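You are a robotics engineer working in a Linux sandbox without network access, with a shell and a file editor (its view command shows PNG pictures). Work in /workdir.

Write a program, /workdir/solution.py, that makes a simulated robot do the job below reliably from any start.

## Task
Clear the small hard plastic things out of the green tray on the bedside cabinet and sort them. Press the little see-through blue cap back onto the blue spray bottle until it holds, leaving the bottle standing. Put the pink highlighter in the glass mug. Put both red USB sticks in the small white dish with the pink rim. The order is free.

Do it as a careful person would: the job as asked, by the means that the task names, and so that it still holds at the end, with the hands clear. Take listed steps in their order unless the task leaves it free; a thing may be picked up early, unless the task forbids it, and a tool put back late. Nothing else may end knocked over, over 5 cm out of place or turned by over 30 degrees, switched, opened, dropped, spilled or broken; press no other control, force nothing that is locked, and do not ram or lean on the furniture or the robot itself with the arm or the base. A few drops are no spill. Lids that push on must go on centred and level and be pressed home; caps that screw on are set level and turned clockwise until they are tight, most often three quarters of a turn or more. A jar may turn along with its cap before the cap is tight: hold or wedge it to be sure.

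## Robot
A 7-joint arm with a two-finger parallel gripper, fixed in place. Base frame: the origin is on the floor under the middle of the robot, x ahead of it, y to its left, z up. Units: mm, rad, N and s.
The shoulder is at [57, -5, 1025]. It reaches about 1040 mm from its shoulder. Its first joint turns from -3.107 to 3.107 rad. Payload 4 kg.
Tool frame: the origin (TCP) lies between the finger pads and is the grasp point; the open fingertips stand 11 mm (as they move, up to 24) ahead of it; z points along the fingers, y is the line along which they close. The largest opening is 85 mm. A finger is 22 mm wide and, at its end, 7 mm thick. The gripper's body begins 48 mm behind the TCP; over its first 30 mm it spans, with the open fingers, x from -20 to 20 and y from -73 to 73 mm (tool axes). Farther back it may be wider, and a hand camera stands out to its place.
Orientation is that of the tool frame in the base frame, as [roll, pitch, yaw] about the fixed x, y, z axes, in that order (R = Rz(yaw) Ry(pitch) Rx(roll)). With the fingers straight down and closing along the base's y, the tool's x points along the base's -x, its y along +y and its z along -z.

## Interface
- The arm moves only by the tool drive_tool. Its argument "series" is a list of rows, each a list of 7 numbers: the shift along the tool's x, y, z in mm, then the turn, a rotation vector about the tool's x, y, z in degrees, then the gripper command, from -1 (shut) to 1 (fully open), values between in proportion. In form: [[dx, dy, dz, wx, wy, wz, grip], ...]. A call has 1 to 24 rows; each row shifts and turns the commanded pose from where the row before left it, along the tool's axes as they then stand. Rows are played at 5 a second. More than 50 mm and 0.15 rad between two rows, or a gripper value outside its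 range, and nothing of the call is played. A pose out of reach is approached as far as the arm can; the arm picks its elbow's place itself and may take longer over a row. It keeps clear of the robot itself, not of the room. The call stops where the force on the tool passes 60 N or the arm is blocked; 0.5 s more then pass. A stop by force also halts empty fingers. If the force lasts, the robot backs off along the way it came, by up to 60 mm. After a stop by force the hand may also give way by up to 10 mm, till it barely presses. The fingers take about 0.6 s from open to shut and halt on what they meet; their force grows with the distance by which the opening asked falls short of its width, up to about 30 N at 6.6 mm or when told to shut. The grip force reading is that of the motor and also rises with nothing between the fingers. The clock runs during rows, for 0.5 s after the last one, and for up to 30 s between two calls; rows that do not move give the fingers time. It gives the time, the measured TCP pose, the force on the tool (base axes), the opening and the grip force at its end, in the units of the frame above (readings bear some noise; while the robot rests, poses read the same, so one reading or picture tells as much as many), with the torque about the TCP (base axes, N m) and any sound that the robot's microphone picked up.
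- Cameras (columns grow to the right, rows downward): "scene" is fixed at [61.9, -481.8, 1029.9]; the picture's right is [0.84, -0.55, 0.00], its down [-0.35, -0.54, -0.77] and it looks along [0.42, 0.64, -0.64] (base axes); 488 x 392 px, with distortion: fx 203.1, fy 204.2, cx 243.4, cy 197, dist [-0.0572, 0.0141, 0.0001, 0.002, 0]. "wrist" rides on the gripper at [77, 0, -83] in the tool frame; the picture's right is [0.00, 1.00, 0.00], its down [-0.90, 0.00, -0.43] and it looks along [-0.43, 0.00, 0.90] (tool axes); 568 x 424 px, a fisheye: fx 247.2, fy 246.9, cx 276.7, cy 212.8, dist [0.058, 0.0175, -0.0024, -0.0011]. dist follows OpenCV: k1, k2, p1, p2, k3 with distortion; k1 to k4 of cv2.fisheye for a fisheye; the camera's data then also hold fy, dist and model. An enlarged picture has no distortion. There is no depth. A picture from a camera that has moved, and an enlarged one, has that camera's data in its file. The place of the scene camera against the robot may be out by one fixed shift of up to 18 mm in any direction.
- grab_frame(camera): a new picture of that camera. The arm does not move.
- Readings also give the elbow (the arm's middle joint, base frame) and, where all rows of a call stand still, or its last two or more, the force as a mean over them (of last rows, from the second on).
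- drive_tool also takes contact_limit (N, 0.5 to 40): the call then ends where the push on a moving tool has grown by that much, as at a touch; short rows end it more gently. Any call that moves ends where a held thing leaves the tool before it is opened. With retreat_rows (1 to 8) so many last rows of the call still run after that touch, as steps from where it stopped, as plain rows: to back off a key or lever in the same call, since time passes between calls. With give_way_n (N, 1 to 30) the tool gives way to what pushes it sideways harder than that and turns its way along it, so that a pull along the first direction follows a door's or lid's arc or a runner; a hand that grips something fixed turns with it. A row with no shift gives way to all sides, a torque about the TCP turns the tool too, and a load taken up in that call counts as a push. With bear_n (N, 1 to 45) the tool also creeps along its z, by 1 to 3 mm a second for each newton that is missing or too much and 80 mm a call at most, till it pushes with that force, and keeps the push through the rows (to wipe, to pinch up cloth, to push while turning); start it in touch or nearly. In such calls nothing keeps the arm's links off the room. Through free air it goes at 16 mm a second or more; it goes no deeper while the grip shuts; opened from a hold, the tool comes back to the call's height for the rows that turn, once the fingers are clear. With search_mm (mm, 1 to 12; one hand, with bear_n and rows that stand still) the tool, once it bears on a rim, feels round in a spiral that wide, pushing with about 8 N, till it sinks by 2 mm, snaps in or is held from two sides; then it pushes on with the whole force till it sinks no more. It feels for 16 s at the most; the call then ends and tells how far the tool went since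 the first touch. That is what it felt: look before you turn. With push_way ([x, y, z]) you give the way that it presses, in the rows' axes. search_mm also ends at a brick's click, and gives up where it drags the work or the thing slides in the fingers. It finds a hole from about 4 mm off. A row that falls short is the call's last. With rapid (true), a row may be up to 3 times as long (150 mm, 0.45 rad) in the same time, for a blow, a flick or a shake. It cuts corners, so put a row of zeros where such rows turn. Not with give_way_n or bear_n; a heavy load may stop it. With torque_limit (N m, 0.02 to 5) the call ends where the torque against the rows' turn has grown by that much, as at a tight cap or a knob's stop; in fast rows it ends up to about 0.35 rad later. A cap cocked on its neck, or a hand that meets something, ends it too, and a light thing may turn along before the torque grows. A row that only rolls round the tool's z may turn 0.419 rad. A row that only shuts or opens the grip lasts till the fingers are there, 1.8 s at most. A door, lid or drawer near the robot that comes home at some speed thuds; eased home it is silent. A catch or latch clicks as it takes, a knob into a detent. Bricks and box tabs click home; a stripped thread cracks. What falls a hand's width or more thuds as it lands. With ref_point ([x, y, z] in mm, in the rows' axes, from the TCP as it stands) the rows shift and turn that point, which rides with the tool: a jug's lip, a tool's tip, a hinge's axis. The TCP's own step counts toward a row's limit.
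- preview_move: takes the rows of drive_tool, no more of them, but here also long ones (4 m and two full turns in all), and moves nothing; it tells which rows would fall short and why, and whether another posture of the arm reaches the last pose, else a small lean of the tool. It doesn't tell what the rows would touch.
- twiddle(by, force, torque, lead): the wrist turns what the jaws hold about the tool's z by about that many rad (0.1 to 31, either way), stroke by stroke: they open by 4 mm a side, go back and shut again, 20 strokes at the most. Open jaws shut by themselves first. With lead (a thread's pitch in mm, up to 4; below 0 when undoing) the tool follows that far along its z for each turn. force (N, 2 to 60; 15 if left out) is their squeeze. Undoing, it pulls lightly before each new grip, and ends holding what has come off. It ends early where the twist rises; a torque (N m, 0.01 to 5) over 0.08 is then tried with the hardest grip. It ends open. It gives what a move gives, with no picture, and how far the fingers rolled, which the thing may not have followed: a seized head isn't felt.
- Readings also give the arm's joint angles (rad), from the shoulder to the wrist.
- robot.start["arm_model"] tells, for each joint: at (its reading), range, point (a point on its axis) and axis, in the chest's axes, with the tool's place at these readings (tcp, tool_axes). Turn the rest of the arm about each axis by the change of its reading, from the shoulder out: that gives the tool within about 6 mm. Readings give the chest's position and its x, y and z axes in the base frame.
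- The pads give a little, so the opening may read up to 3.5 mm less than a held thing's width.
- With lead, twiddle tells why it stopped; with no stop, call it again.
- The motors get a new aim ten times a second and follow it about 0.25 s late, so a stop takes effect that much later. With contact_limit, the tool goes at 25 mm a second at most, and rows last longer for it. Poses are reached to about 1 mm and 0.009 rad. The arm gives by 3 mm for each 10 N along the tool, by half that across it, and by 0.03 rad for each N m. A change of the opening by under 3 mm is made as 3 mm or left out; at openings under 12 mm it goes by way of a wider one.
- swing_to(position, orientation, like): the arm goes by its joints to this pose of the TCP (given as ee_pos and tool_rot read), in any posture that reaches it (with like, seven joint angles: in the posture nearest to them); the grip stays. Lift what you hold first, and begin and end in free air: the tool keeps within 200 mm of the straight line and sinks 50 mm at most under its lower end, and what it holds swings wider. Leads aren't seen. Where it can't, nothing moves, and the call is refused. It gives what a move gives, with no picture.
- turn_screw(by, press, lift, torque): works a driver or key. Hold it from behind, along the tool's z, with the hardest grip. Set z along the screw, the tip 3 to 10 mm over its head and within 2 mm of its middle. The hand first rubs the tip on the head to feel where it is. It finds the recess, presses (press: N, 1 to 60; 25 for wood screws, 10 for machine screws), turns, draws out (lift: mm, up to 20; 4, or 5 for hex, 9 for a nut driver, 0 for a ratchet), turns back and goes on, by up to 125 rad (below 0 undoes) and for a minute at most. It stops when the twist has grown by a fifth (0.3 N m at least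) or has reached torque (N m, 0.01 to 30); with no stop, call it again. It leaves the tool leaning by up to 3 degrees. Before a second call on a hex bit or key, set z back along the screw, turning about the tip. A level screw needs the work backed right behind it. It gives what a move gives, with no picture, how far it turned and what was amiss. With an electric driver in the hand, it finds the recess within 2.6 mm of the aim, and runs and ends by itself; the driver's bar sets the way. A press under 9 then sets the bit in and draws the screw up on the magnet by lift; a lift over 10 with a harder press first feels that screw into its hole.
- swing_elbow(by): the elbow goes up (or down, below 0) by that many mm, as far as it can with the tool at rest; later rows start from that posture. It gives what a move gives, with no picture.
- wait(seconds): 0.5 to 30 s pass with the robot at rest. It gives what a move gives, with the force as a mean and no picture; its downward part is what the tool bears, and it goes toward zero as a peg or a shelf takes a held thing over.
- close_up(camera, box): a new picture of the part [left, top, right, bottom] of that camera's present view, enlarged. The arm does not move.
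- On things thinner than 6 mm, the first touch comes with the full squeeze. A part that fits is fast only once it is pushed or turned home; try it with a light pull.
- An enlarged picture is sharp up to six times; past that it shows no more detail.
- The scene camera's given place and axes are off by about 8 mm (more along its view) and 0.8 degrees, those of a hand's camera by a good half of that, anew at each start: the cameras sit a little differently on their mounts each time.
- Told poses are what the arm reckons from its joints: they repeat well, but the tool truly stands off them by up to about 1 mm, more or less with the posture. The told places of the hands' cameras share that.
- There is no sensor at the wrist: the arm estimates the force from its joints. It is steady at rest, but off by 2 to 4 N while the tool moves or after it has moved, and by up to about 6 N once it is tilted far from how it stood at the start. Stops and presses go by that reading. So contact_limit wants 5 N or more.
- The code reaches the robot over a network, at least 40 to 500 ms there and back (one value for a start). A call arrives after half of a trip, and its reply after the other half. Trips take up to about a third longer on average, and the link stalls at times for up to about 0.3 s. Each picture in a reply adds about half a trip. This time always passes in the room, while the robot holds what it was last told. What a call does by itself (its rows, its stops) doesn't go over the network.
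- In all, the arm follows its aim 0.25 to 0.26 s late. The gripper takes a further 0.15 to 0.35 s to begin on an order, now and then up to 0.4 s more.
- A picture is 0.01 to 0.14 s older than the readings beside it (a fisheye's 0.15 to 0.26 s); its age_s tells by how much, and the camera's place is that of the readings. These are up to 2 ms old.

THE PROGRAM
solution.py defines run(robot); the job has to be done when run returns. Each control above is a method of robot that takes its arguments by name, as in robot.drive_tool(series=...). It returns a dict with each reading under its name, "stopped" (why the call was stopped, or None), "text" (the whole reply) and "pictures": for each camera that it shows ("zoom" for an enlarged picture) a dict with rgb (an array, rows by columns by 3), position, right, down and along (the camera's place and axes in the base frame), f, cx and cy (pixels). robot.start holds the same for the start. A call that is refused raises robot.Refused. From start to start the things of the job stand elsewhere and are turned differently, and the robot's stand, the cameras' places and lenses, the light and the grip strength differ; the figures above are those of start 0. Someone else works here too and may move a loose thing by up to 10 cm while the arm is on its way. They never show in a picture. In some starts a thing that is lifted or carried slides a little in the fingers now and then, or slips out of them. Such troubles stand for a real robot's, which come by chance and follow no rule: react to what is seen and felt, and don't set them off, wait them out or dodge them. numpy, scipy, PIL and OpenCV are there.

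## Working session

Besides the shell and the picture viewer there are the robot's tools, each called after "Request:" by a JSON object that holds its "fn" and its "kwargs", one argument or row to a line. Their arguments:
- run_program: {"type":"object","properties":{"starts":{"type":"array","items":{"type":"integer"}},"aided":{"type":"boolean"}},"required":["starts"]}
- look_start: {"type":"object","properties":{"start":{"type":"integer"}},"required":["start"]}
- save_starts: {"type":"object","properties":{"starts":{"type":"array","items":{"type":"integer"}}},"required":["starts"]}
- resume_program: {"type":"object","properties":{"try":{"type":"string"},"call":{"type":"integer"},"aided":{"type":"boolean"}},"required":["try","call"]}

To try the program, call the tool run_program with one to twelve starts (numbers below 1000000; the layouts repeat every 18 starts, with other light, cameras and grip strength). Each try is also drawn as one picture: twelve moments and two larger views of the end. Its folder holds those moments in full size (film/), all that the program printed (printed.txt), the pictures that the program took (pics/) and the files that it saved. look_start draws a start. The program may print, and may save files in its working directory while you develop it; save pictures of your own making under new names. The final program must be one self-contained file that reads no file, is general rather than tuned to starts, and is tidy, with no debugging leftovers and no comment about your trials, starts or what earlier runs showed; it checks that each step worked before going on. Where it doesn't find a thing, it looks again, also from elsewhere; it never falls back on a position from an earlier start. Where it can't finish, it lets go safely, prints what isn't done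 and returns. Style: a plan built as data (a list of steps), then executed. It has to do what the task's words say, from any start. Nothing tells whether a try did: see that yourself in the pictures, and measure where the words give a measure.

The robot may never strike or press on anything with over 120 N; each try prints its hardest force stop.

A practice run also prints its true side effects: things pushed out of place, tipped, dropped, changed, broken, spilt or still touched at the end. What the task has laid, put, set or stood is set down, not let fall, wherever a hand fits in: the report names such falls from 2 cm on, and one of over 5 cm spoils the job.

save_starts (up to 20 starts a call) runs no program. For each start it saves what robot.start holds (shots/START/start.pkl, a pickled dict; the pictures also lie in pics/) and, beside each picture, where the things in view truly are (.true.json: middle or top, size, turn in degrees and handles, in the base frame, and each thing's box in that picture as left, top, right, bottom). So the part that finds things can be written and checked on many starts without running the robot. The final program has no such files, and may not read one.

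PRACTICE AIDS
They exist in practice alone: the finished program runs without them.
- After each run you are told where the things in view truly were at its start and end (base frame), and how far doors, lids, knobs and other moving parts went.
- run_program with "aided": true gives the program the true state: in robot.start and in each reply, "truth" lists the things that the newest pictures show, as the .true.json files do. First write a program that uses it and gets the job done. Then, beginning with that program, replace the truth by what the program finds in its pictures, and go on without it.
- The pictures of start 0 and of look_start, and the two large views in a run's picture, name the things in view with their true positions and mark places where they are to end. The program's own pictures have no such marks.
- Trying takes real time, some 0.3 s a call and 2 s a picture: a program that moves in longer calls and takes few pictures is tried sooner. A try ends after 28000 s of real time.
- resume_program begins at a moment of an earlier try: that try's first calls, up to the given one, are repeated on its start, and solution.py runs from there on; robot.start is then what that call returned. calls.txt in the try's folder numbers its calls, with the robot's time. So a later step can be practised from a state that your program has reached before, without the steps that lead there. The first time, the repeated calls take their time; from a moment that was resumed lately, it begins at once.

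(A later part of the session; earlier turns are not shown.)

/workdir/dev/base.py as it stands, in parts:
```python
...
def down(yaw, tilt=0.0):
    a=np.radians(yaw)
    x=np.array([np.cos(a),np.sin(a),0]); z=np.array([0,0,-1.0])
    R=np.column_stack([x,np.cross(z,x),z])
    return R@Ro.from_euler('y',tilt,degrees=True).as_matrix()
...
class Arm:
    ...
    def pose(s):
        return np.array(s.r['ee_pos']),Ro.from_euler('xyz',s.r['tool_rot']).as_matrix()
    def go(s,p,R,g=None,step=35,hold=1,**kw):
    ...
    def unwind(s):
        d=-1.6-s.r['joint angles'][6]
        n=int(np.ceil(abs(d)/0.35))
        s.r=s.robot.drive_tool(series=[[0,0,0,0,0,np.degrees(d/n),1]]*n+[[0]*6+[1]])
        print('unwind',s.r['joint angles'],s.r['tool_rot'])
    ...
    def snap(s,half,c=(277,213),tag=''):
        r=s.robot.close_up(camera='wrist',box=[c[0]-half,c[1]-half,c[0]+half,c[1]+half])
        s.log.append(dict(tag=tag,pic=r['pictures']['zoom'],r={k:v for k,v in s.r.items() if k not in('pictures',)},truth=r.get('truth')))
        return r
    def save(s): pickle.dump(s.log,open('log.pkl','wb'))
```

View /tmp/a.png

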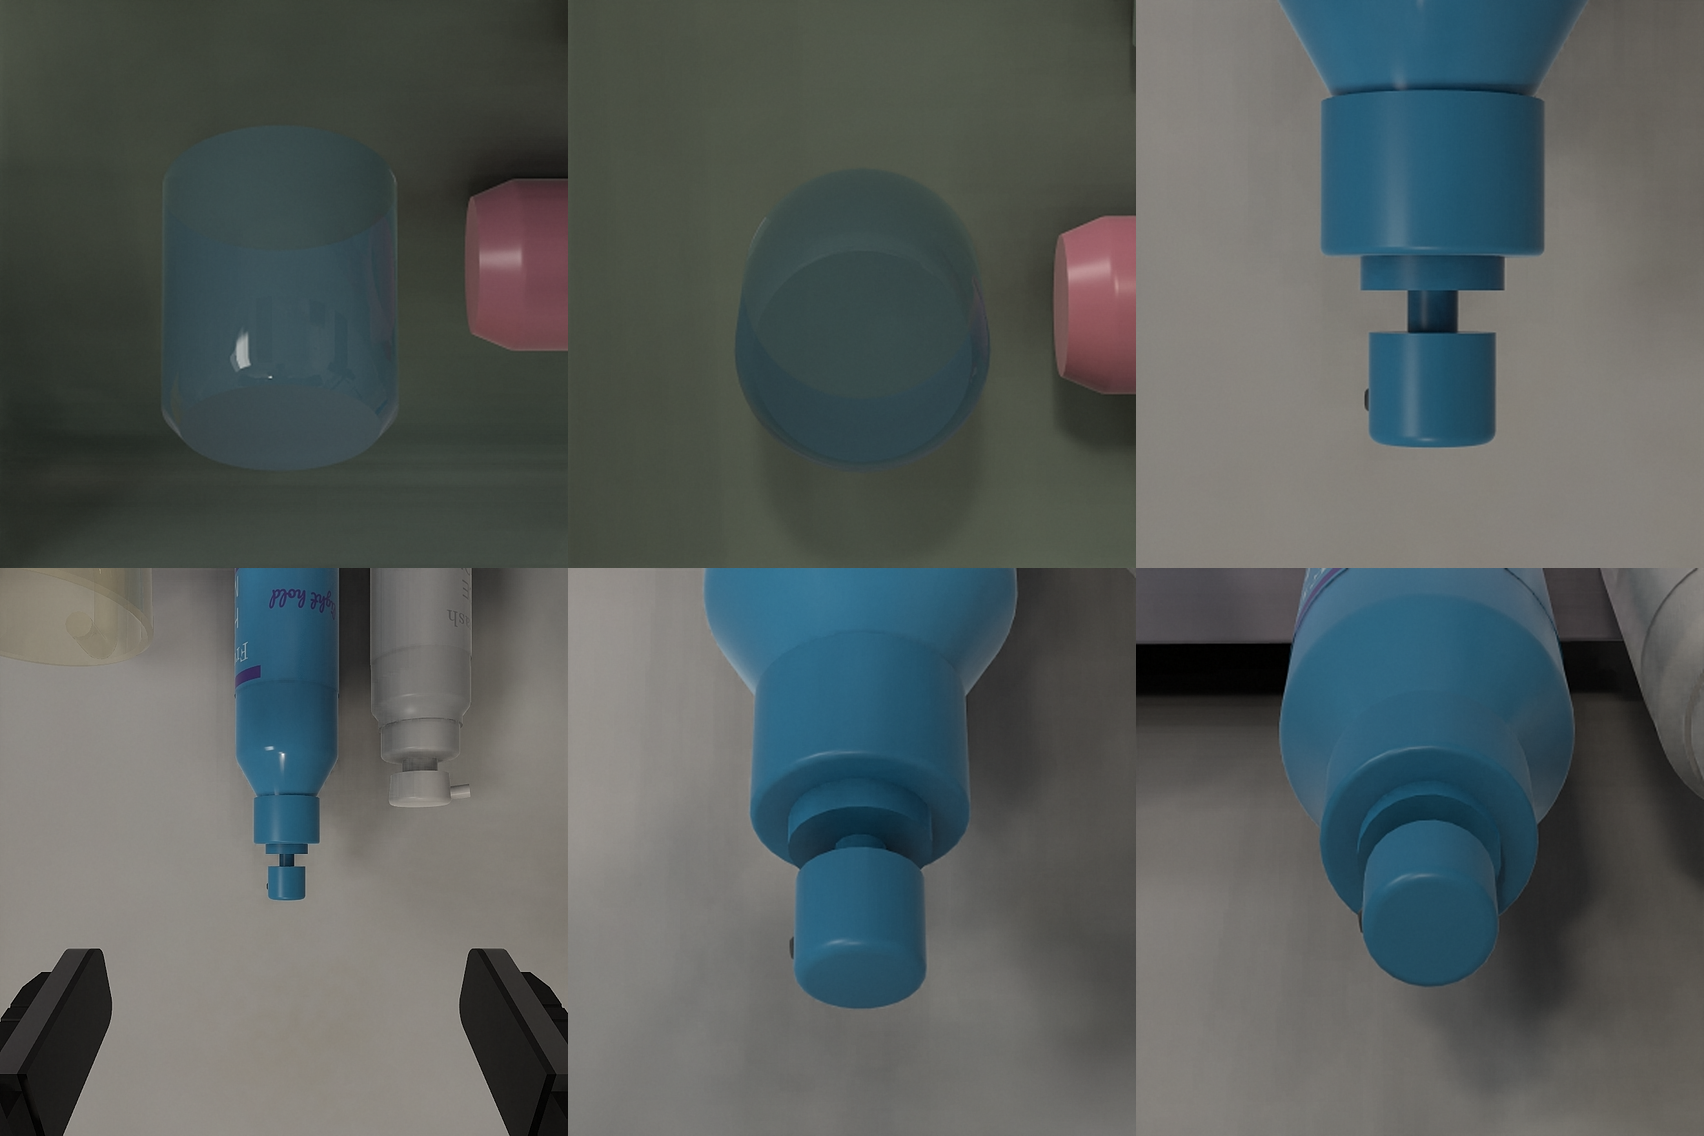

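```bash
cd /workdir; cat > dev/ba.py <<'EOF'
import pickle,cv2,numpy as np,sys,time,itertools
from scipy.optimize import least_squares
from scipy.spatial.transform import Rotation as Ro
np.set_printoptions(precision=2,suppress=True,linewidth=200)
L=[l for l in pickle.load(open(sys.argv[1],'rb')) if l['tag']=='cal']
def feats(p):
    g=cv2.cvtColor(p['rgb'],cv2.COLOR_RGB2GRAY)
    g=np.clip(g*(110/np.median(g)*0.8),0,255).astype(np.uint8)
    k,d=cv2.SIFT_create(contrastThreshold=0.015,enable_precise_upscale=True).detectAndCompute(g,None)
    uv=np.array([x.pt for x in k])
    ray=np.column_stack([(uv[:,0]-p['cx'])/p['f'],(uv[:,1]-p['cy'])/p['f'],np.ones(len(uv))])
    return ray/np.linalg.norm(ray,axis=1,keepdims=True),d
P=[l['pic'] for l in L]; F=[feats(p) for p in P]
Rs=np.array([np.column_stack([p['right'],p['down'],p['along']]) for p in P]); Cs=np.array([p['position'] for p in P])
def pairs(idx):
    I,J,A,B=[],[],[],[]
    for i,j in itertools.combinations(idx,2):
        m=[a for a,b in cv2.BFMatcher().knnMatch(F[i][1],F[j][1],k=2) if a.distance<0.7*b.distance]
        for a in m: I.append(i);J.append(j);A.append(F[i][0][a.queryIdx]);B.append(F[j][0][a.trainIdx])
    return np.array(I),np.array(J),np.array(A),np.array(B)
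def tri(x,I,J,A,B):
    D=Ro.from_rotvec(x[3:]/200).as_matrix()
    C=Cs+Rs@x[:3]; R=Rs@D
    a=np.einsum('nij,nj->ni',R[I],A); b=np.einsum('nij,nj->ni',R[J],B)
    n=np.cross(a,b); s=np.linalg.norm(n,axis=1); d=C[J]-C[I]
    ta=np.einsum('ni,ni->n',np.cross(d,b),n)/s**2
    return np.einsum('ni,ni->n',d,n)/s, C[I]+a*ta[:,None], ta,s
for idx in [range(8),[0,2,3,4,5],[0,1,2,3],[1,2,3,6,7],[0,2,4,5]]:
    M=pairs(idx)
    e,X,t,s=tri(np.zeros(6),*M); k=(abs(e)<15)&(t>120)&(t<400)&(s>0.1)
    M=[m[k] for m in M]; x=np.zeros(6)
    for sc in (2,0.5,0.2):
        r=least_squares(lambda x:tri(x,*M)[0],x,loss='cauchy',f_scale=sc); x=r.x
    e,X,t,s=tri(x,*M); k=abs(e)<0.4
    print(list(idx),len(e),k.sum(),'x',x,'med',np.median(abs(e)),'z',np.percentile(X[k,2],[5,25,50,75,95]), 'sd',np.sqrt(np.diag(np.linalg.inv(r.jac.T@r.jac)))*0.15)
EOF
python3 dev/ba.py runs/004_start7/log.pkl
```

```text
[0, 1, 2, 3, 4, 5, 6, 7] 284 213 x [  -1.65    0.17  219.39 -148.78  141.19 -165.91] med 0.2395495326258439 z [483.66 484.14 484.38 484.67 487.54] sd [ 0.19  0.08  0.13  7.95  9.77 11.5 ]
[0, 2, 3, 4, 5] 79 66 x [  -1.59    0.6   219.43 -173.73   81.27  143.43] med 0.09404549653426175 z [484.55 484.58 484.64 485.02 485.95] sd [ 0.21  0.25  0.27 17.08 34.61 23.81]
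[0, 1, 2, 3] 67 57 x [  1.08 138.03 -78.06  11.19  -6.07 -35.59] med 0.05211417524360219 z [800.72 804.06 806.69 806.98 807.48] sd [ 0.15  4.04  9.51 14.21  2.79 19.05]
[1, 2, 3, 6, 7] 114 93 x [  -0.14   -1.47  220.4    -6.99 -238.25 -111.17] med 0.2191923344895507 z [482.46 482.69 482.86 482.94 483.18] sd [ 0.2   0.19  0.32 18.37  6.61 27.92]
[0, 2, 4, 5] 47 41 x [ -1.24  -0.02 218.24 -97.13 -64.87 -49.68] med 0.048254089628386086 z [484.66 484.69 484.87 486.87 486.94] sd [ 0.59  0.48  0.73 62.9  60.98 41.19]
```

```bash
cd /workdir; cat > dev/ba.py <<'EOF'
import pickle,cv2,numpy as np,sys,time,itertools
from scipy.optimize import least_squares
from scipy.spatial.transform import Rotation as Ro
np.set_printoptions(precision=2,suppress=True,linewidth=200)
L=[l for l in pickle.load(open(sys.argv[1],'rb')) if l['tag']=='cal']
P=[l['pic'] for l in L]
Rs=np.array([np.column_stack([p['right'],p['down'],p['along']]) for p in P]); Cs=np.array([p['position'] for p in P])
c0=np.array([679,-113,484.]); res=0.4; N=640
def plane(ij): return np.concatenate([c0[:2]+(ij-N/2)*res,np.full(ij.shape[:-1]+(1,),c0[2])],-1)
G=plane(np.dstack(np.meshgrid(np.arange(N),np.arange(N))).astype(float))
def rect(i):
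    p=P[i]; q=(G-Cs[i])@Rs[i]
    g=cv2.cvtColor(p['rgb'],cv2.COLOR_RGB2GRAY).astype(np.float32)
    return cv2.remap(g,(p['cx']+p['f']*q[...,0]/q[...,2]).astype(np.float32),(p['cy']+p['f']*q[...,1]/q[...,2]).astype(np.float32),cv2.INTER_CUBIC)
M=[cv2.GaussianBlur(rect(i),(0,0),0.8) for i in range(len(P))]
def match(i,j,h=9,s=36):
    pts=cv2.goodFeaturesToTrack(M[i],150,0.01,8,blockSize=7)[:,0].astype(int); out=[]
    for x,y in pts:
        if min(x,y)<h+s or max(x,y)>=N-h-s: continue
        t=M[i][y-h:y+h+1,x-h:x+h+1]
        if t.min()<=0: continue
        r=cv2.matchTemplate(M[j][y-h-s:y+h+s+1,x-h-s:x+h+s+1],t,cv2.TM_CCOEFF_NORMED)
        v,u=np.unravel_index(r.argmax(),r.shape)
        if r[v,u]<0.9 or min(u,v)<1 or max(u,v)>=2*s: continue
        g=np.array([r[v,u+1]-r[v,u-1],r[v+1,u]-r[v-1,u]])/2
        xy=(r[v+1,u+1]+r[v-1,u-1]-r[v+1,u-1]-r[v-1,u+1])/4
        H=-np.array([[r[v,u+1]+r[v,u-1]-2*r[v,u],xy],[xy,r[v+1,u]+r[v-1,u]-2*r[v,u]]])
        if np.linalg.eigvalsh(H)[0]<0.01: continue
        d=np.linalg.solve(H,g)
        out.append([x,y,x+u-s+d[0],y+v-s+d[1]])
    return np.array(out).reshape(-1,4)
def ray(i,ij):
    r=(plane(ij)-Cs[i])@Rs[i]; return r/np.linalg.norm(r,axis=1,keepdims=True)
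t0=time.time()
MM={(i,j):match(i,j) for i,j in itertools.combinations(range(len(P)),2)}
print(time.time()-t0,{k:len(v) for k,v in MM.items()})
def pairs(idx):
    I,J,A,B=[],[],[],[]
    for i,j in itertools.combinations(idx,2):
        m=MM[i,j]; I+=[i]*len(m);J+=[j]*len(m);A.append(ray(i,m[:,:2]));B.append(ray(j,m[:,2:]))
    return np.array(I),np.array(J),np.vstack(A),np.vstack(B)
def tri(x,I,J,A,B):
    D=Ro.from_rotvec(x[3:]/200).as_matrix()
    C=Cs+Rs@x[:3]; R=Rs@D
    a=np.einsum('nij,nj->ni',R[I],A); b=np.einsum('nij,nj->ni',R[J],B)
    n=np.cross(a,b); s=np.linalg.norm(n,axis=1); d=C[J]-C[I]
    ta=np.einsum('ni,ni->n',np.cross(d,b),n)/s**2
    return np.einsum('ni,ni->n',d,n)/s*220/ta, C[I]+a*ta[:,None], ta,s
if __name__=='__main__':
  for idx in [range(8),[0,2,3,4,5],[0,1,2,3],[1,2,3,6,7],[0,2,4,5]]:
    Q=pairs(idx)
    e,X,t,s=tri(np.zeros(6),*Q); k=(abs(e)<15)&(t>120)&(t<400)&(s>0.1)
    Q=[m[k] for m in Q]; x=np.zeros(6)
    for sc in (2,0.5,0.2):
        r=least_squares(lambda x:np.r_[tri(x,*Q)[0],x*0.03],x,loss='cauchy',f_scale=sc); x=r.x
    e,X,t,s=tri(x,*Q); k=abs(e)<0.4
    print(list(idx),len(e),k.sum(),'x',x,'med %.2f'%np.median(abs(e)),'z',np.percentile(X[k,2],[5,25,50,75,95]), 'sd',np.sqrt(np.diag(np.linalg.inv(r.jac.T@r.jac)))*0.15)
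EOF
python3 dev/ba.py runs/004_start7/log.pkl
```

```text
0.6413590908050537 {(0, 1): 27, (0, 2): 23, (0, 3): 22, (0, 4): 25, (0, 5): 22, (0, 6): 34, (0, 7): 32, (1, 2): 36, (1, 3): 22, (1, 4): 27, (1, 5): 24, (1, 6): 26, (1, 7): 26, (2, 3): 43, (2, 4): 31, (2, 5): 26, (2, 6): 35, (2, 7): 20, (3, 4): 28, (3, 5): 12, (3, 6): 23, (3, 7): 18, (4, 5): 18, (4, 6): 43, (4, 7): 26, (5, 6): 32, (5, 7): 26, (6, 7): 19}
[0, 1, 2, 3, 4, 5, 6, 7] 700 466 x [-0.27 -1.4  26.21 -0.18 -0.48 -0.23] med 0.20 z [478.2  483.97 485.35 487.12 491.46] sd [0.21 0.17 2.91 0.17 0.22 0.38]
[0, 2, 3, 4, 5] 249 180 x [ -0.39  -2.38 -11.69  -0.8   -0.34  -1.27] med 0.15 z [476.08 483.24 485.57 485.88 492.74] sd [0.46 0.4  7.31 0.35 0.39 0.91]
[0, 1, 2, 3] 173 114 x [  0.68  29.89 -22.7    0.2   -1.24   1.63] med 0.12 z [549.86 554.92 556.88 557.31 562.37] sd [1.36 4.71 5.46 0.35 1.51 3.18]
[1, 2, 3, 6, 7] 268 183 x [ 0.57 -1.18 44.13 -0.02 -1.41  1.88] med 0.12 z [477.83 483.24 485.1  486.59 490.61] sd [0.45 0.19 2.86 0.2  0.51 0.81]
[0, 2, 4, 5] 144 111 x [ -0.72  -1.22 -23.99   0.34  -0.15  -0.69] med 0.06 z [477.26 483.21 485.52 488.53 492.98] sd [0.52 0.63 9.02 0.51 0.42 0.85]
```

```bash
cd /workdir; cat >> dev/base.py <<'EOF'
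def gcmd(w): return float(np.clip(w/42.5-1,-1,1))
def grip(a,w):
    a.g=gcmd(w); a.r=a.robot.drive_tool(series=[[0]*6+[a.g]]*2); print('grip',w,a.r['gripper_width'],a.r['gripper_force'],a.r['wrist_force'],a.r['stopped'])
Z=np.array([0,0,1.0])
def hv(d): return np.array([np.cos(np.radians(d)),np.sin(np.radians(d)),0])
EOF
cat dev/base.py > solution.py; cat >> solution.py <<'EOF'
def run(robot):
    a=Arm(robot)
    T={t['name']:t for t in robot.start['truth']}
    tray=np.array(T['small tray']['centre']); bot=np.array(T['blue spray bottle']['centre']); cap=np.array(T['spray cap']['centre'])
    pen=np.array(T['highlighter']['centre']); mug=np.array(T['glass mug']['centre'])-19.5*hv(T['glass mug']['yaw']); dish=np.array(T['trinket dish']['centre'])
    usbs=[np.array(t['centre']) for t in robot.start['truth'] if t['name']=='usb stick']
    a.unwind()
    a.go([tray[0]-150,tray[1]+80,700],down(225))
    a.snap(110,(277,290),'fing'); grip(a,0); a.snap(60,(277,290),'fing'); grip(a,35)
    # pen
    R=down(315,35); corner=pen-44*hv(315); corner[2]=478
    p=corner-R@np.array([-11,0,24.3])
    a.go(p+80*Z,R); a.snap(140,tag='pen'); a.go(p,R,contact_limit=8); grip(a,0); a.go(p+100*Z,R); a.snap(140,tag='penheld')
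    tip=R.T@(pen+61*hv(315)+0.5*Z-p)
    R2=down(225,-40)
    goal=mug-10*hv(45); goal[2]=481
    a.go(p+200*Z,R)
    a.go(goal+110*Z-R2@tip,R2); a.snap(140,tag='mug')
    a.go(goal+12*Z-R2@tip,R2)
    a.go(goal-10*Z-R2@tip,R2,contact_limit=5,step=4); print(a.r['text']); print('tip',a.pose()[0]+R2@tip)
    grip(a,35); a.go(a.pose()[0]-70*R2[:,2]+20*Z,R2); a.snap(140,tag='mug')
    a.go(a.pose()[0]+50*Z,R2)
    for u,side in zip(usbs,(1,-1)):
        R=down(315,12); c=u-2*hv(315); c[2]=477.5+11*np.sin(np.radians(12)); p=c-R@np.array([0,0,24.3])
        a.go(p+100*Z,R,g=gcmd(34)); a.go(p,R,contact_limit=8); grip(a,0); a.go(p+80*Z,R); a.snap(80,(277,270),'usbheld')
        q=p+(dish-u)*[1,1,0]+side*14*hv(45)
        a.go(q+80*Z,R); a.snap(140,tag='dish'); a.go(q+20*Z,R); a.go(q-5*Z,R,contact_limit=5,step=3); print('dz',a.pose()[0]-q); grip(a,25); a.go(q+80*Z,R); a.snap(140,tag='dish')
    R=down(215,-15); c=cap.copy(); c[2]=486; p=c-R@np.array([0,0,24.])
    a.go(p+80*Z,R,g=gcmd(45)); a.snap(60,(277,230),'cap'); a.go(p,R,contact_limit=8); a.snap(60,(277,280),'cap'); grip(a,0); a.snap(60,(277,280),'cap')
    a.go(p+200*Z,R); a.snap(60,(277,280),'capheld')
    q=p+(bot-cap)*[1,1,0]+(635-476)*Z
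    a.go(q+45*Z,R); a.go(q+30*Z,R); a.go(q+30*Z,R); a.snap(70,(277,250),'caphover')
    a.go(q+8*Z,R,contact_limit=6); a.snap(70,(277,250),'caphover'); 
    a.go(q-8*Z,R,contact_limit=6,step=2); print(a.r['text']); print(a.pose()[0]-q); a.snap(70,(277,250),'capon')
    a.save()
EOF
```

```text
(no output)
```

Request:
{"fn": "run_program", "kwargs": {
  "starts": [7],
  "aided": true
}}

```text
start 7: the program ran to its end; ended at 104 s after 61 calls; force stops 0; side effects: blue spray/cap is still touched; picture: runs/005_start7/film.png
truly, at the start (base frame, mm): blue spray bottle middle [675.0, 245.0, 555.0], turned 55.0 degrees; highlighter middle [661.0, -95.0, 484.0], turned -45.0 degrees; glass mug middle [727.0, 176.0, 516.0], turned 45.0 degrees; usb stick middle [658.0, -134.0, 480.0], turned -45.0 degrees; trinket dish middle [489.0, 76.0, 484.0], turned 111.0 degrees; usb stick middle [684.0, -79.0, 480.0], turned -45.0 degrees; small tray middle [679.0, -113.0, 484.0], turned -45.0 degrees; spray cap middle [718.0, -152.0, 489.0], turned -45.0 degrees; bedside phone plug middle [751.0, -62.0, 475.0], turned 45.0 degrees; bedside charging cable middle [682.0, 55.0, 474.0]; hair tie middle [822.0, 53.0, 532.0]; blue spray button middle [675.0, 245.0, 650.0], slid to -0.0 (shut 0.0, open 5.0); clipper lever middle [772.0, 16.0, 480.0], turned to -0.0 degrees (shut 0.0, open 40.0); nail clipper middle [772.0, 16.0, 476.0], turned -42.0 degrees; wipes lid middle [843.0, 34.0, 528.0], turned to -0.0 degrees (shut 0.0, open 150.0); wet wipes pack middle [844.0, 35.0, 499.0], turned -43.0 degrees
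truly, at the end (base frame, mm): blue spray bottle middle [675.0, 245.0, 556.0], turned 55.0 degrees; highlighter middle [629.0, -79.0, 497.0], turned -50.0 degrees; glass mug middle [727.0, 176.0, 516.0], turned 45.0 degrees; usb stick middle [500.0, 86.0, 484.0], turned -43.0 degrees; trinket dish middle [490.0, 78.0, 484.0], turned 111.0 degrees; usb stick middle [482.0, 68.0, 484.0], turned -44.0 degrees; spray cap middle [676.0, 245.0, 652.0], turned -44.0 degrees; blue spray button middle [676.0, 245.0, 650.0], slid to -0.0 (shut 0.0, open 5.0); lotion pump middle [638.0, 285.0, 613.0], slid to -0.0 (shut 0.0, open 6.0); lotion pump bottle middle [639.0, 285.0, 537.0], turned -115.0 degrees; bedside wide usb plug middle [612.0, 197.0, 486.0], turned -155.0 degrees; bedside charger middle [593.0, 239.0, 485.0], turned -155.0 degrees; hair tie crimp middle [808.0, 66.0, 532.0], turned -44.0 degrees; bedside charging cable middle [682.0, 55.0, 474.0]; hair tie middle [822.0, 53.0, 532.0]; wipes lid middle [843.0, 34.0, 528.0], turned to -0.0 degrees (shut 0.0, open 150.0)
truly, parts that move: blue spray button slides from 0 (shut) to 5 (open) mm: -0 at the start, -0 to -0 on the way, -0 at the end; clipper lever turns from 0 (shut) to 40 (open) degrees: -0 at the start, -0 to -0 on the way, -0 at the end; wipes lid turns from 0 (shut) to 150 (open) degrees: -0 at the start, -0 to -0 on the way, -0 at the end; lotion pump slides from 0 (shut) to 6 (open) mm: -0 at the start, -0 to -0 on the way, -0 at the end; upper inner bedside drawer slides from 0 (shut) to 226 (open) mm: 0 at the start, 0 to 0 on the way, 0 at the end
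6  1.73  1.07  1.93 -1.98  0.96  0.23] [0.2, 1.0, -0.7] 18.2
go [474.11  71.09 498.56] err [ 0.79  0.01 11.44] [ 0.1   0.32 -0.02] stopped in row 7: the force on the tool changed by as much as was asked; the commanded pose now lies on the row's line, as far along as the tool got 76.7 [ 1.06  1.75  1.05  1.91 -2.    0.95  0.23] [0.1, 1.1, 1.5] 18.2
dz [0.79 0.01 6.44]
grip 25 24.8 0.2 [0.5, 0.1, -0.4] None
go [474.11  71.09 583.56] err [-0.31  0.51  0.14] [-0.19 -0.08 -0.08] None 79.5 [ 1.06  1.6   1.14  2.01 -1.84  0.99  0.24] [-0.4, 1.0, -0.8] 24.8
go [ 712.91 -155.56  589.18] err [-0.01 -0.24  0.82] [ 0.35 -0.01  0.13] None 83.8 [ 0.1   1.58  1.13  1.1  -1.65  1.18 -1.47] [0.8, 1.2, 0.1] 44.9
go [ 712.91 -155.56  509.18] err [ 0.29 -0.04  0.62] [0.24 0.1  0.13] None 88.3 [ 0.06  1.71  1.07  0.97 -1.69  1.08 -1.49] [-0.3, 0.7, 0.2] 44.9
grip 0 23.1 44.9 [0.5, 0.8, -0.4] None
go [ 712.91 -155.56  709.18] err [-0.91 -0.34 -0.88] [ 0.04 -0.13 -0.21] None 92.9 [ 0.13  1.39  1.2   1.18 -1.52  1.32 -1.49] [0.1, 0.3, 0.1] 23.1
go [669.91 241.44 713.18] err [1.49 0.66 0.82] [-0.07 -0.13  0.07] None 96.7 [ 0.88  1.35  1.2   1.37 -1.51  1.14 -2.04] [0.9, 0.8, -0.1] 23.1
go [669.91 241.44 698.18] err [ 0.69 -0.54 -0.08] [-0.07 -0.13  0.07] None 97.8 [ 0.87  1.37  1.18  1.37 -1.53  1.11 -2.02] [0.8, -0.2, 0.2] 23.1
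go [669.91 241.44 698.18] err [-0.01  0.26 -0.38] [0.11 0.39 0.07] None 99.0 [ 0.87  1.37  1.19  1.36 -1.52  1.12 -2.04] [0.0, -0.5, 0.7] 23.1
go [669.91 241.44 676.18] err [-0.41 -0.74  0.42] [-0.07 -0.01  0.07] None 101.1 [ 0.87  1.4   1.15  1.37 -1.55  1.08 -2.01] [0.7, 0.4, 0.6] 23.1
go [669.91 241.44 660.18] err [ 0.39  0.26 13.12] [-0.06 -0.18  0.13] stopped in row 6: the force on the tool changed by as much as was asked; the commanded pose now lies on the row's line, as far along as the tool got 103.4 [ 0.87  1.41  1.16  1.36 -1.57  1.09 -2.01] [-0.2, 0.7, 1.3] 23.1
clock: 103.4
ee_pos: [670.3, 241.7, 673.3]
tool_rot: [3.14, 0.265, -2.533]
wrist_force: [-0.2, 0.7, 1.3]
torque: [-0.06, -0.08, 0.02]
gripper_width: 23.1
gripper_force: 45.0
joint angles: [0.867, 1.407, 1.162, 1.365, -1.569, 1.089, -2.011]
elbow: [336.0, 310.9, 1087.7]
joints allow a turn about the tool's z of: [1.047, -5.061]
chest position: [0.2, 0.1, 1024.8]
chest axes: [[1.0, 0.0, 0.0], [0.0, 1.0, 0.0], [0.0, 0.0, 1.0]]
stopped in row 6: the force on the tool changed by as much as was asked; the commanded pose now lies on the row's line, as far along as the tool got
[0.39 0.26 5.12]
```

```bash
cd /workdir; head -32 runs/005_start7/printed.txt | cut -c1-210 | sed 's/the force on the tool changed.*far along/.../' | grep -v -E '^(clock|tool_rot|torque|joint|elbow|chest)'; cat > dev/mont.py <<'EOF'
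import pickle,cv2,numpy as np,sys
def montage(ims,cols,size,out='/tmp/a.png',labels=None):
    ims=[cv2.resize(np.ascontiguousarray(i),(size,size),interpolation=cv2.INTER_AREA) for i in ims]
    if labels:
        for i,l in zip(ims,labels): cv2.putText(i,str(l),(4,14),0,0.5,(255,255,0),1)
    while len(ims)%cols: ims.append(np.zeros_like(ims[0]))
    cv2.imwrite(out,np.vstack([np.hstack(ims[i:i+cols]) for i in range(0,len(ims),cols)])[...,::-1])
if __name__=='__main__':
    L=pickle.load(open(sys.argv[1],'rb'))
    idx=eval(sys.argv[2]) if len(sys.argv)>2 else range(len(L))
    montage([L[i]['pic']['rgb'] for i in idx],int(sys.argv[3]),int(sys.argv[4]),labels=[f"{i} {L[i]['tag']}" for i in idx])
EOF
python3 dev/mont.py runs/005_start7/log.pkl "[0,1,2,3,4,6,8,11,12,13,14,15,16,17,18]" 5 380
```

```text
unwind [0.48, 1.372, 1.538, 1.431, -1.372, 1.562, -3.056] [3.142, 0.003, 2.279]
go [529. -33. 700.] err [ 0.5 -0.3  0.6] [-0.21 -0.    0.1 ] None 5.9 [ 0.64  1.41  1.38  1.8  -1.46  1.35 -1.23] [0.1, 1.0, -0.6] 85.1
grip 0 0.0 35.9 [0.2, 1.1, -0.6] None
grip 35 34.6 0.0 [0.1, 1.1, -0.5] None
go [626.4  -60.4  584.21] err [0.3  0.5  0.59] [-0.15  0.01 -0.16] None 14.0 [ 0.92  1.9   1.38  1.76 -2.01  0.84  0.14] [0.8, 0.7, -0.2] 34.6
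go [626.4  -60.4  504.21] err [-1.   -0.3  -0.91] [ 0.2  -0.11  0.17] None 18.5 [ 0.88  1.95  1.2   1.62 -2.09  0.64  0.16] [-0.7, 0.4, 0.8] 34.6
grip 0 15.8 45.0 [-0.8, 0.5, 0.9] None
go [626.4  -60.4  604.21] err [0.3  0.1  0.79] [-0.09  0.12 -0.16] stopped in row 4: the held thing left the tool; the commanded pose is now the measured one 21.7 [ 0.9   1.78  1.3   1.78 -1.97  0.76  0.23] [0.
go [626.4  -60.4  704.21] err [ 0.4  -0.2   0.89] [ 0.02  0.12 -0.16] None 23.6 [ 0.9   1.6   1.42  1.88 -1.79  0.84  0.27] [0.5, 1.1, -0.6] 0.0
go [712.79 161.79 702.28] err [ 0.41 -0.39  0.32] [ 0.08  0.18 -0.01] None 28.0 [ 0.57  1.31  0.94  1.62 -2.06  1.16 -1.09] [-0.1, -0.7, -0.8] 0.0
go [712.79 161.79 604.28] err [0.61 1.41 0.32] [-0.24 -0.39  0.17] None 30.0 [ 0.53  1.51  0.87  1.51 -2.23  1.13 -1.  ] [0.2, 1.0, 1.1] 0.0
go [712.79 161.79 582.28] err [-0.69 -0.39 -0.38] [-0.02  0.01  0.08] None 32.1 [ 0.52  1.55  0.85  1.49 -2.25  1.11 -0.99] [0.5, 0.9, 0.4] 0.0
ee_pos: [712.1, 161.4, 581.9]
wrist_force: [0.5, 0.9, 0.4]
gripper_width: 0.0
gripper_force: 35.6
tip [705.45 154.75 470.62]
grip 35 34.6 0.0 [0.7, 0.8, 0.4] None
go [680.18 129.68 655.62] err [ 0.62 -0.38 -0.02] [0.1  0.01 0.08] None 35.2 [ 0.52  1.4   0.91  1.7  -2.16  1.23 -0.92] [1.2, 0.6, -0.4] 34.6
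go [680.8 129.3 705.6] err [ 0.  -0.2 -0.4] [0.1  0.01 0.08] None 36.9 [ 0.55  1.3   0.96  1.74 -2.08  1.25 -0.97] [1.3, 0.4, -0.3] 34.6
go [ 653.01 -129.01  603.56] err [0.59 0.61 1.54] [-0.27 -0.08 -0.53] None 40.8 [ 0.45  1.65  1.35  1.42 -1.66  1.14  0.22] [-0.8, 1.9, 0.9] 34.6
go [ 653.01 -129.01  503.56] err [ 0.99 -1.79  5.04] [0.14 0.49 0.31] stopped in row 4: ... as the 
grip 0 18.2 44.9 [0.3, 1.2, 0.1] None
go [ 653.01 -129.01  583.56] err [ 0.09 -0.59  0.14] [ 0.05 -0.08  0.2 ] None 49.3 [ 0.44  1.68  1.32  1.41 -1.69  1.1   0.22] [0.7, 1.6, -1.1] 18.2
```

View /tmp/a.png

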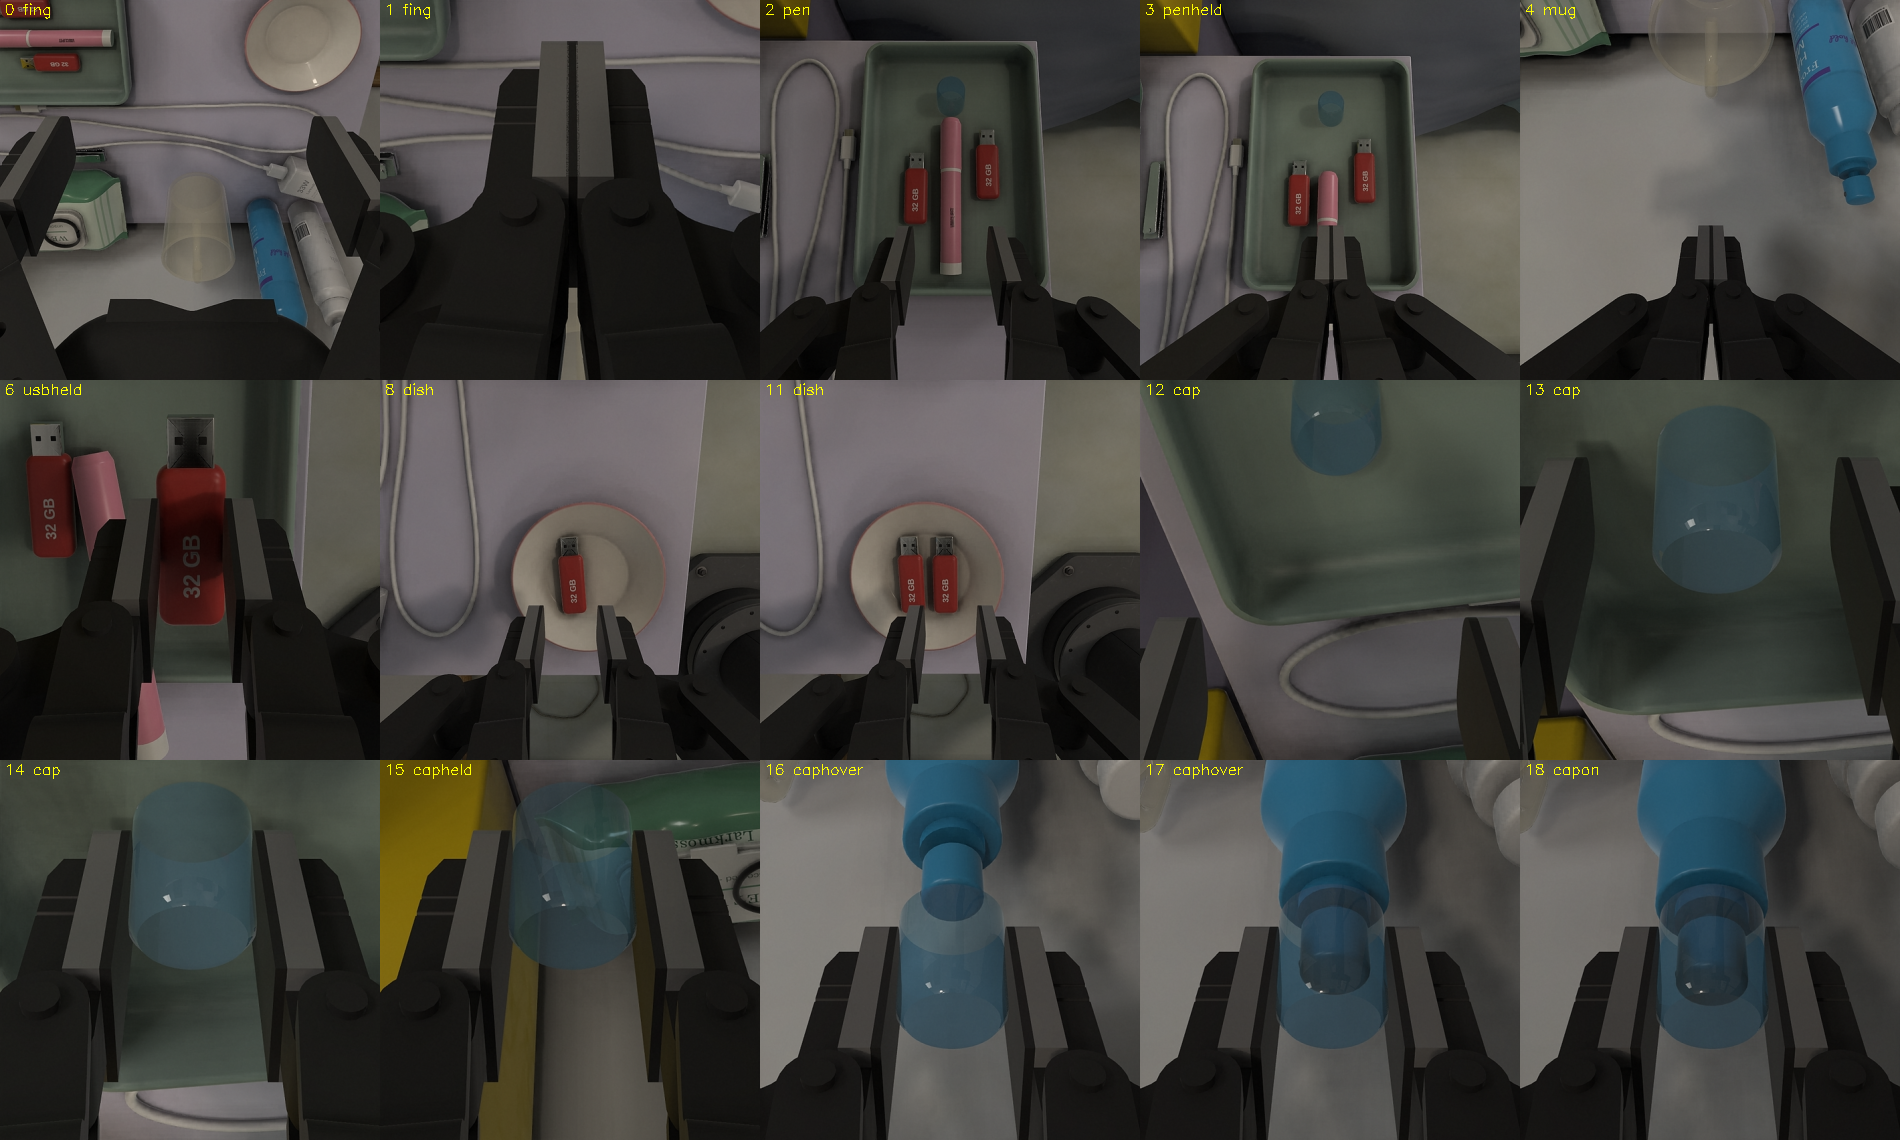

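```bash
cd /workdir; cat dev/base.py > solution.py; cat >> solution.py <<'EOF'
def show(r):
    t={x['name']:x for x in r.get('truth',[])}
    print([ (k,t[k]['centre'],t[k].get('tilt'),t[k].get('now')) for k in t if 'spray' in k])
def run(robot):
    a=Arm(robot); a.r=robot.wait(seconds=0.5); a.g=-1
    p,R=a.pose()
    for i in range(8):
        a.r=robot.drive_tool(series=[list(R.T@(-1.5*Z))+[0,0,0,-1]]+[[0]*6+[-1]]*2)
        print(a.pose()[0]-p,a.r['wrist_force'],a.r['stopped'],[l for l in a.r['text'].split('\n') if 'sound' in l or 'heard' in l or 'click' in l],set(a.r))
        show(a.snap(70,(277,250),'push'))
        if a.r['wrist_force'][2]>35: break
    a.go(p+3*Z,R); show(a.snap(70,(277,250),'pull'))
    a.go(p-4*Z,R,contact_limit=5,step=2); show(a.snap(70,(277,250),'pull'))
    grip(a,45); a.go(p+40*Z,R); show(a.snap(70,(277,250),'off'))
    a.save()
EOF
```

```text
(no output)
```

Request:
{"fn": "resume_program", "kwargs": {
  "try": "runs/005_start7",
  "call": 61,
  "aided": true
}}

```text
start 7: the program ran to its end; ended at 125 s after 24 calls; force stops 0; side effects: none; picture: runs/006_start7/film.png
truly, at the start (base frame, mm): blue spray bottle middle [675.0, 245.0, 555.0], turned 55.0 degrees; highlighter middle [661.0, -95.0, 484.0], turned -45.0 degrees; glass mug middle [727.0, 176.0, 516.0], turned 45.0 degrees; usb stick middle [658.0, -134.0, 480.0], turned -45.0 degrees; trinket dish middle [489.0, 76.0, 484.0], turned 111.0 degrees; usb stick middle [684.0, -79.0, 480.0], turned -45.0 degrees; small tray middle [679.0, -113.0, 484.0], turned -45.0 degrees; spray cap middle [718.0, -152.0, 489.0], turned -45.0 degrees; bedside phone plug middle [751.0, -62.0, 475.0], turned 45.0 degrees; bedside charging cable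 middle [682.0, 55.0, 474.0]; hair tie middle [822.0, 53.0, 532.0]; blue spray button middle [675.0, 245.0, 650.0], slid to -0.0 (shut 0.0, open 5.0); clipper lever middle [772.0, 16.0, 480.0], turned to -0.0 degrees (shut 0.0, open 40.0); nail clipper middle [772.0, 16.0, 476.0], turned -42.0 degrees; wipes lid middle [843.0, 34.0, 528.0], turned to -0.0 degrees (shut 0.0, open 150.0); wet wipes pack middle [844.0, 35.0, 499.0], turned -43.0 degrees
truly, at the end (base frame, mm): blue spray bottle middle [675.0, 245.0, 555.0], turned 55.0 degrees; highlighter middle [629.0, -79.0, 497.0], turned -50.0 degrees; glass mug middle [727.0, 176.0, 516.0], turned 45.0 degrees; usb stick middle [500.0, 86.0, 484.0], turned -43.0 degrees; trinket dish middle [490.0, 78.0, 484.0], turned 111.0 degrees; usb stick middle [482.0, 68.0, 484.0], turned -44.0 degrees; spray cap middle [675.0, 244.0, 652.0], turned -44.0 degrees; blue spray button middle [675.0, 245.0, 650.0], slid to -0.0 (shut 0.0, open 5.0); lotion pump middle [638.0, 285.0, 613.0], slid to -0.0 (shut 0.0, open 6.0); lotion pump bottle middle [639.0, 285.0, 537.0], turned -115.0 degrees; bedside wide usb plug middle [612.0, 197.0, 486.0], turned -155.0 degrees; bedside charger middle [593.0, 239.0, 485.0], turned -155.0 degrees; hair tie crimp middle [808.0, 66.0, 532.0], turned -44.0 degrees; hair tie middle [822.0, 53.0, 532.0]; bedside charging cable middle [682.0, 55.0, 474.0]; wipes lid middle [843.0, 34.0, 528.0], turned to -0.0 degrees (shut 0.0, open 150.0)
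truly, parts that move: blue spray button slides from 0 (shut) to 5 (open) mm: -0 at the start, -0 to -0 on the way, -0 at the end; clipper lever turns from 0 (shut) to 40 (open) degrees: -0 at the start, -0 to -0 on the way, -0 at the end; wipes lid turns from 0 (shut) to 150 (open) degrees: -0 at the start, -0 to -0 on the way, -0 at the end; lotion pump slides from 0 (shut) to 6 (open) mm: -0 at the start, -0 to -0 on the way, -0 at the end; upper inner bedside drawer slides from 0 (shut) to 226 (open) mm: 0 at the start, 0 to 0 on the way, 0 at the end
, ('blue spray button', [675.0, 246.0, 650.0], None, -0.0)]
[ 1.3  0.7 -0.3] [-1.0, -0.1, 12.4] None [] {'gripper_force', 'chest axes', 'clock', 'wrist_force', 'mean force', 'elbow', 'text', 'torque', 'chest position', 'stopped', 'ee_pos', 'tool_rot', 'joint angles', "joints allow a turn about the tool's z of", 'truth', 'pictures', 'gripper_width'}
[('blue spray bottle', [675.0, 245.0, 556.0], 0, None), ('spray cap', [677.0, 245.0, 652.0], 1, None), ('blue spray button', [676.0, 246.0, 650.0], None, -0.0)]
[ 1.6  1.  -0.3] [-1.0, -0.2, 13.8] None [] {'gripper_force', 'chest axes', 'clock', 'wrist_force', 'mean force', 'elbow', 'text', 'torque', 'chest position', 'stopped', 'ee_pos', 'tool_rot', 'joint angles', "joints allow a turn about the tool's z of", 'truth', 'pictures', 'gripper_width'}
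[('blue spray bottle', [675.0, 245.0, 556.0], 1, None), ('spray cap', [677.0, 245.0, 652.0], 1, None), ('blue spray button', [676.0, 246.0, 650.0], None, -0.0)]
[ 1.8  1.  -0.3] [-1.3, 0.0, 16.0] None [] {'gripper_force', 'chest axes', 'clock', 'wrist_force', 'mean force', 'elbow', 'text', 'torque', 'chest position', 'stopped', 'ee_pos', 'tool_rot', 'joint angles', "joints allow a turn about the tool's z of", 'truth', 'pictures', 'gripper_width'}
[('blue spray bottle', [676.0, 245.0, 556.0], 1, None), ('spray cap', [677.0, 245.0, 652.0], 1, None), ('blue spray button', [677.0, 246.0, 650.0], None, -0.0)]
go [670.2 240.9 676.4] err [ 0.5  0.4 -3.7] [ 0.02 -0.23  0.05] None 119.7 [ 0.87  1.4   1.15  1.37 -1.57  1.08 -2.  ] [0.8, 0.7, 10.2] 23.1
[('blue spray bottle', [675.0, 245.0, 555.0], 0, None), ('spray cap', [675.0, 244.0, 652.0], 0, None), ('blue spray button', [675.0, 245.0, 650.0], None, -0.0)]
go [670.2 240.9 669.4] err [0.8 0.7 3.7] [ 0.05  0.06 -0.06] stopped in row 3: the force on the tool changed by as much as was asked; the commanded pose now lies on the row's line, as far along as the tool got 121.7 [ 0.86  1.4   1.15  1.36 -1.56  1.08 -2.01] [0.3, 1.1, 0.5] 23.1
[('blue spray bottle', [675.0, 245.0, 556.0], 0, None), ('spray cap', [676.0, 244.0, 652.0], 0, None), ('blue spray button', [676.0, 245.0, 650.0], None, -0.0)]
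grip 45 45.2 0.1 [0.4, 0.6, -0.4] None
go [670.2 240.9 713.4] err [ 0.3  0.5 -0.1] [ 0.05 -0.06 -0.06] None 124.9 [ 0.88  1.34  1.19  1.38 -1.51  1.13 -2.03] [0.5, 1.4, -0.2] 45.2
[('blue spray bottle', [675.0, 245.0, 555.0], 0, None), ('spray cap', [675.0, 244.0, 652.0], 1, None), ('blue spray button', [675.0, 245.0, 650.0], None, -0.0)]
```

```bash
cd /workdir; sed "s/{'gripper_force.*//" runs/006_start7/printed.txt | head -16 | cut -c1-200; python3 dev/mont.py runs/006_start7/log.pkl "[0,7,8,10]" 4 480
```

```text
[-0.1  0.6 -0.2] [0.3, 0.1, 3.3] None [] 
[('blue spray bottle', [675.0, 245.0, 556.0], 0, None), ('spray cap', [675.0, 244.0, 652.0], 0, None), ('blue spray button', [675.0, 245.0, 650.0], None, -0.0)]
[ 0.4  0.8 -0.3] [-0.2, 0.2, 4.6] None [] 
[('blue spray bottle', [675.0, 245.0, 556.0], 0, None), ('spray cap', [676.0, 245.0, 652.0], 0, None), ('blue spray button', [675.0, 245.0, 650.0], None, -0.0)]
[ 0.5  0.5 -0.4] [-0.6, 0.2, 6.0] None [] 
[('blue spray bottle', [675.0, 245.0, 556.0], 0, None), ('spray cap', [676.0, 244.0, 652.0], 0, None), ('blue spray button', [675.0, 245.0, 650.0], None, -0.0)]
[ 0.6  0.8 -0.5] [-0.4, -0.3, 8.6] None [] 
[('blue spray bottle', [675.0, 245.0, 556.0], 0, None), ('spray cap', [676.0, 245.0, 652.0], 0, None), ('blue spray button', [675.0, 245.0, 650.0], None, -0.0)]
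[ 0.9  1.2 -0.4] [-0.6, -0.4, 9.7] None [] 
[('blue spray bottle', [675.0, 245.0, 556.0], 0, None), ('spray cap', [676.0, 245.0, 652.0], 1, None), ('blue spray button', [675.0, 246.0, 650.0], None, -0.0)]
[ 1.3  0.7 -0.3] [-1.0, -0.1, 12.4] None [] 
[('blue spray bottle', [675.0, 245.0, 556.0], 0, None), ('spray cap', [677.0, 245.0, 652.0], 1, None), ('blue spray button', [676.0, 246.0, 650.0], None, -0.0)]
[ 1.6  1.  -0.3] [-1.0, -0.2, 13.8] None [] 
[('blue spray bottle', [675.0, 245.0, 556.0], 1, None), ('spray cap', [677.0, 245.0, 652.0], 1, None), ('blue spray button', [676.0, 246.0, 650.0], None, -0.0)]
[ 1.8  1.  -0.3] [-1.3, 0.0, 16.0] None [] 
[('blue spray bottle', [676.0, 245.0, 556.0], 1, None), ('spray cap', [677.0, 245.0, 652.0], 1, None), ('blue spray button', [677.0, 246.0, 650.0], None, -0.0)]
```

View /tmp/a.png

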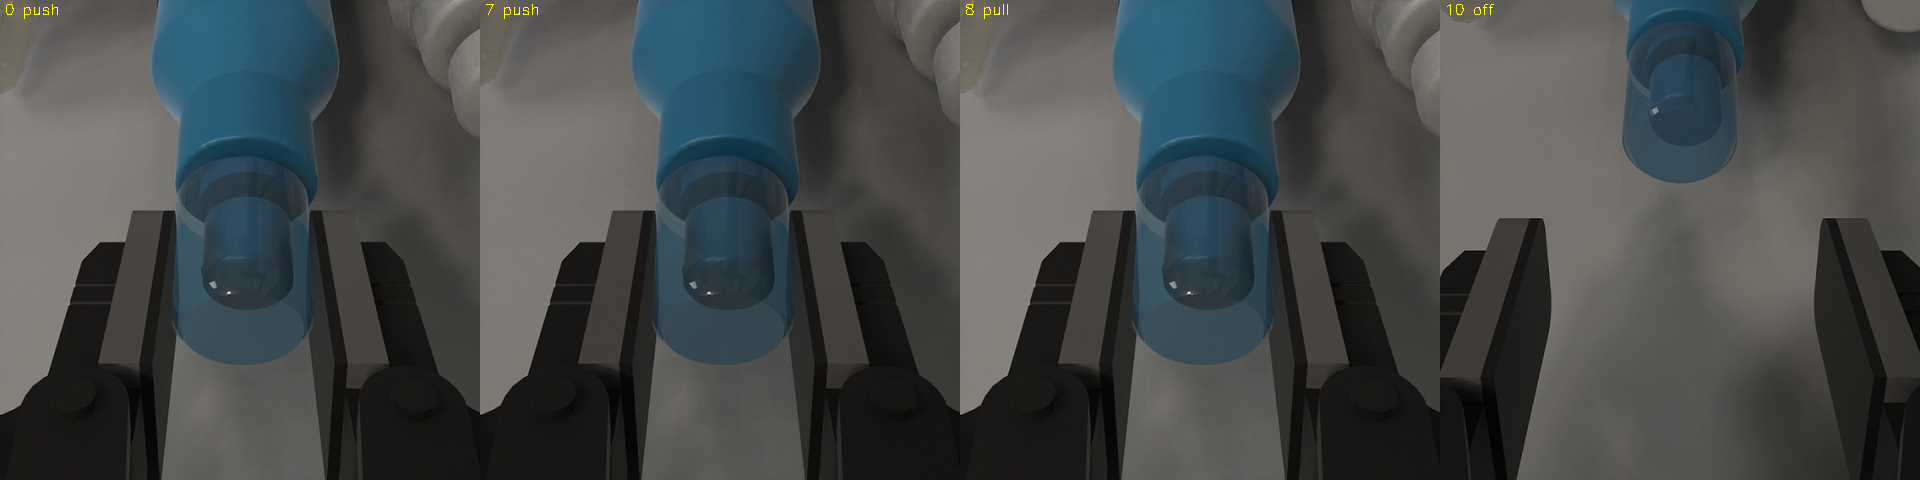

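```bash
cd /workdir; ls runs/006_start7/film runs/002_start7/*; python3 -c "
import cv2,numpy as np
a=cv2.imread('runs/002_start7/pics/000_wrist.png'); b=cv2.imread('runs/002_start7/pics/000_scene.png')
cv2.imwrite('/tmp/a.png',np.hstack([cv2.resize(a[:392],None,fx=1.7,fy=1.7),cv2.resize(b,None,fx=1.7,fy=1.7)]))"
```

```text
runs/002_start7/pics:
000_scene.json
000_scene.png
000_wrist.json
000_wrist.png

runs/006_start7/film:
00_0s.png
01_14s.png
02_28s.png
03_34s.png
04_46s.png
05_57s.png
06_73s.png
07_84s.png
08_97s.png
09_103s.png
10_117s.png
11_125s.png
```

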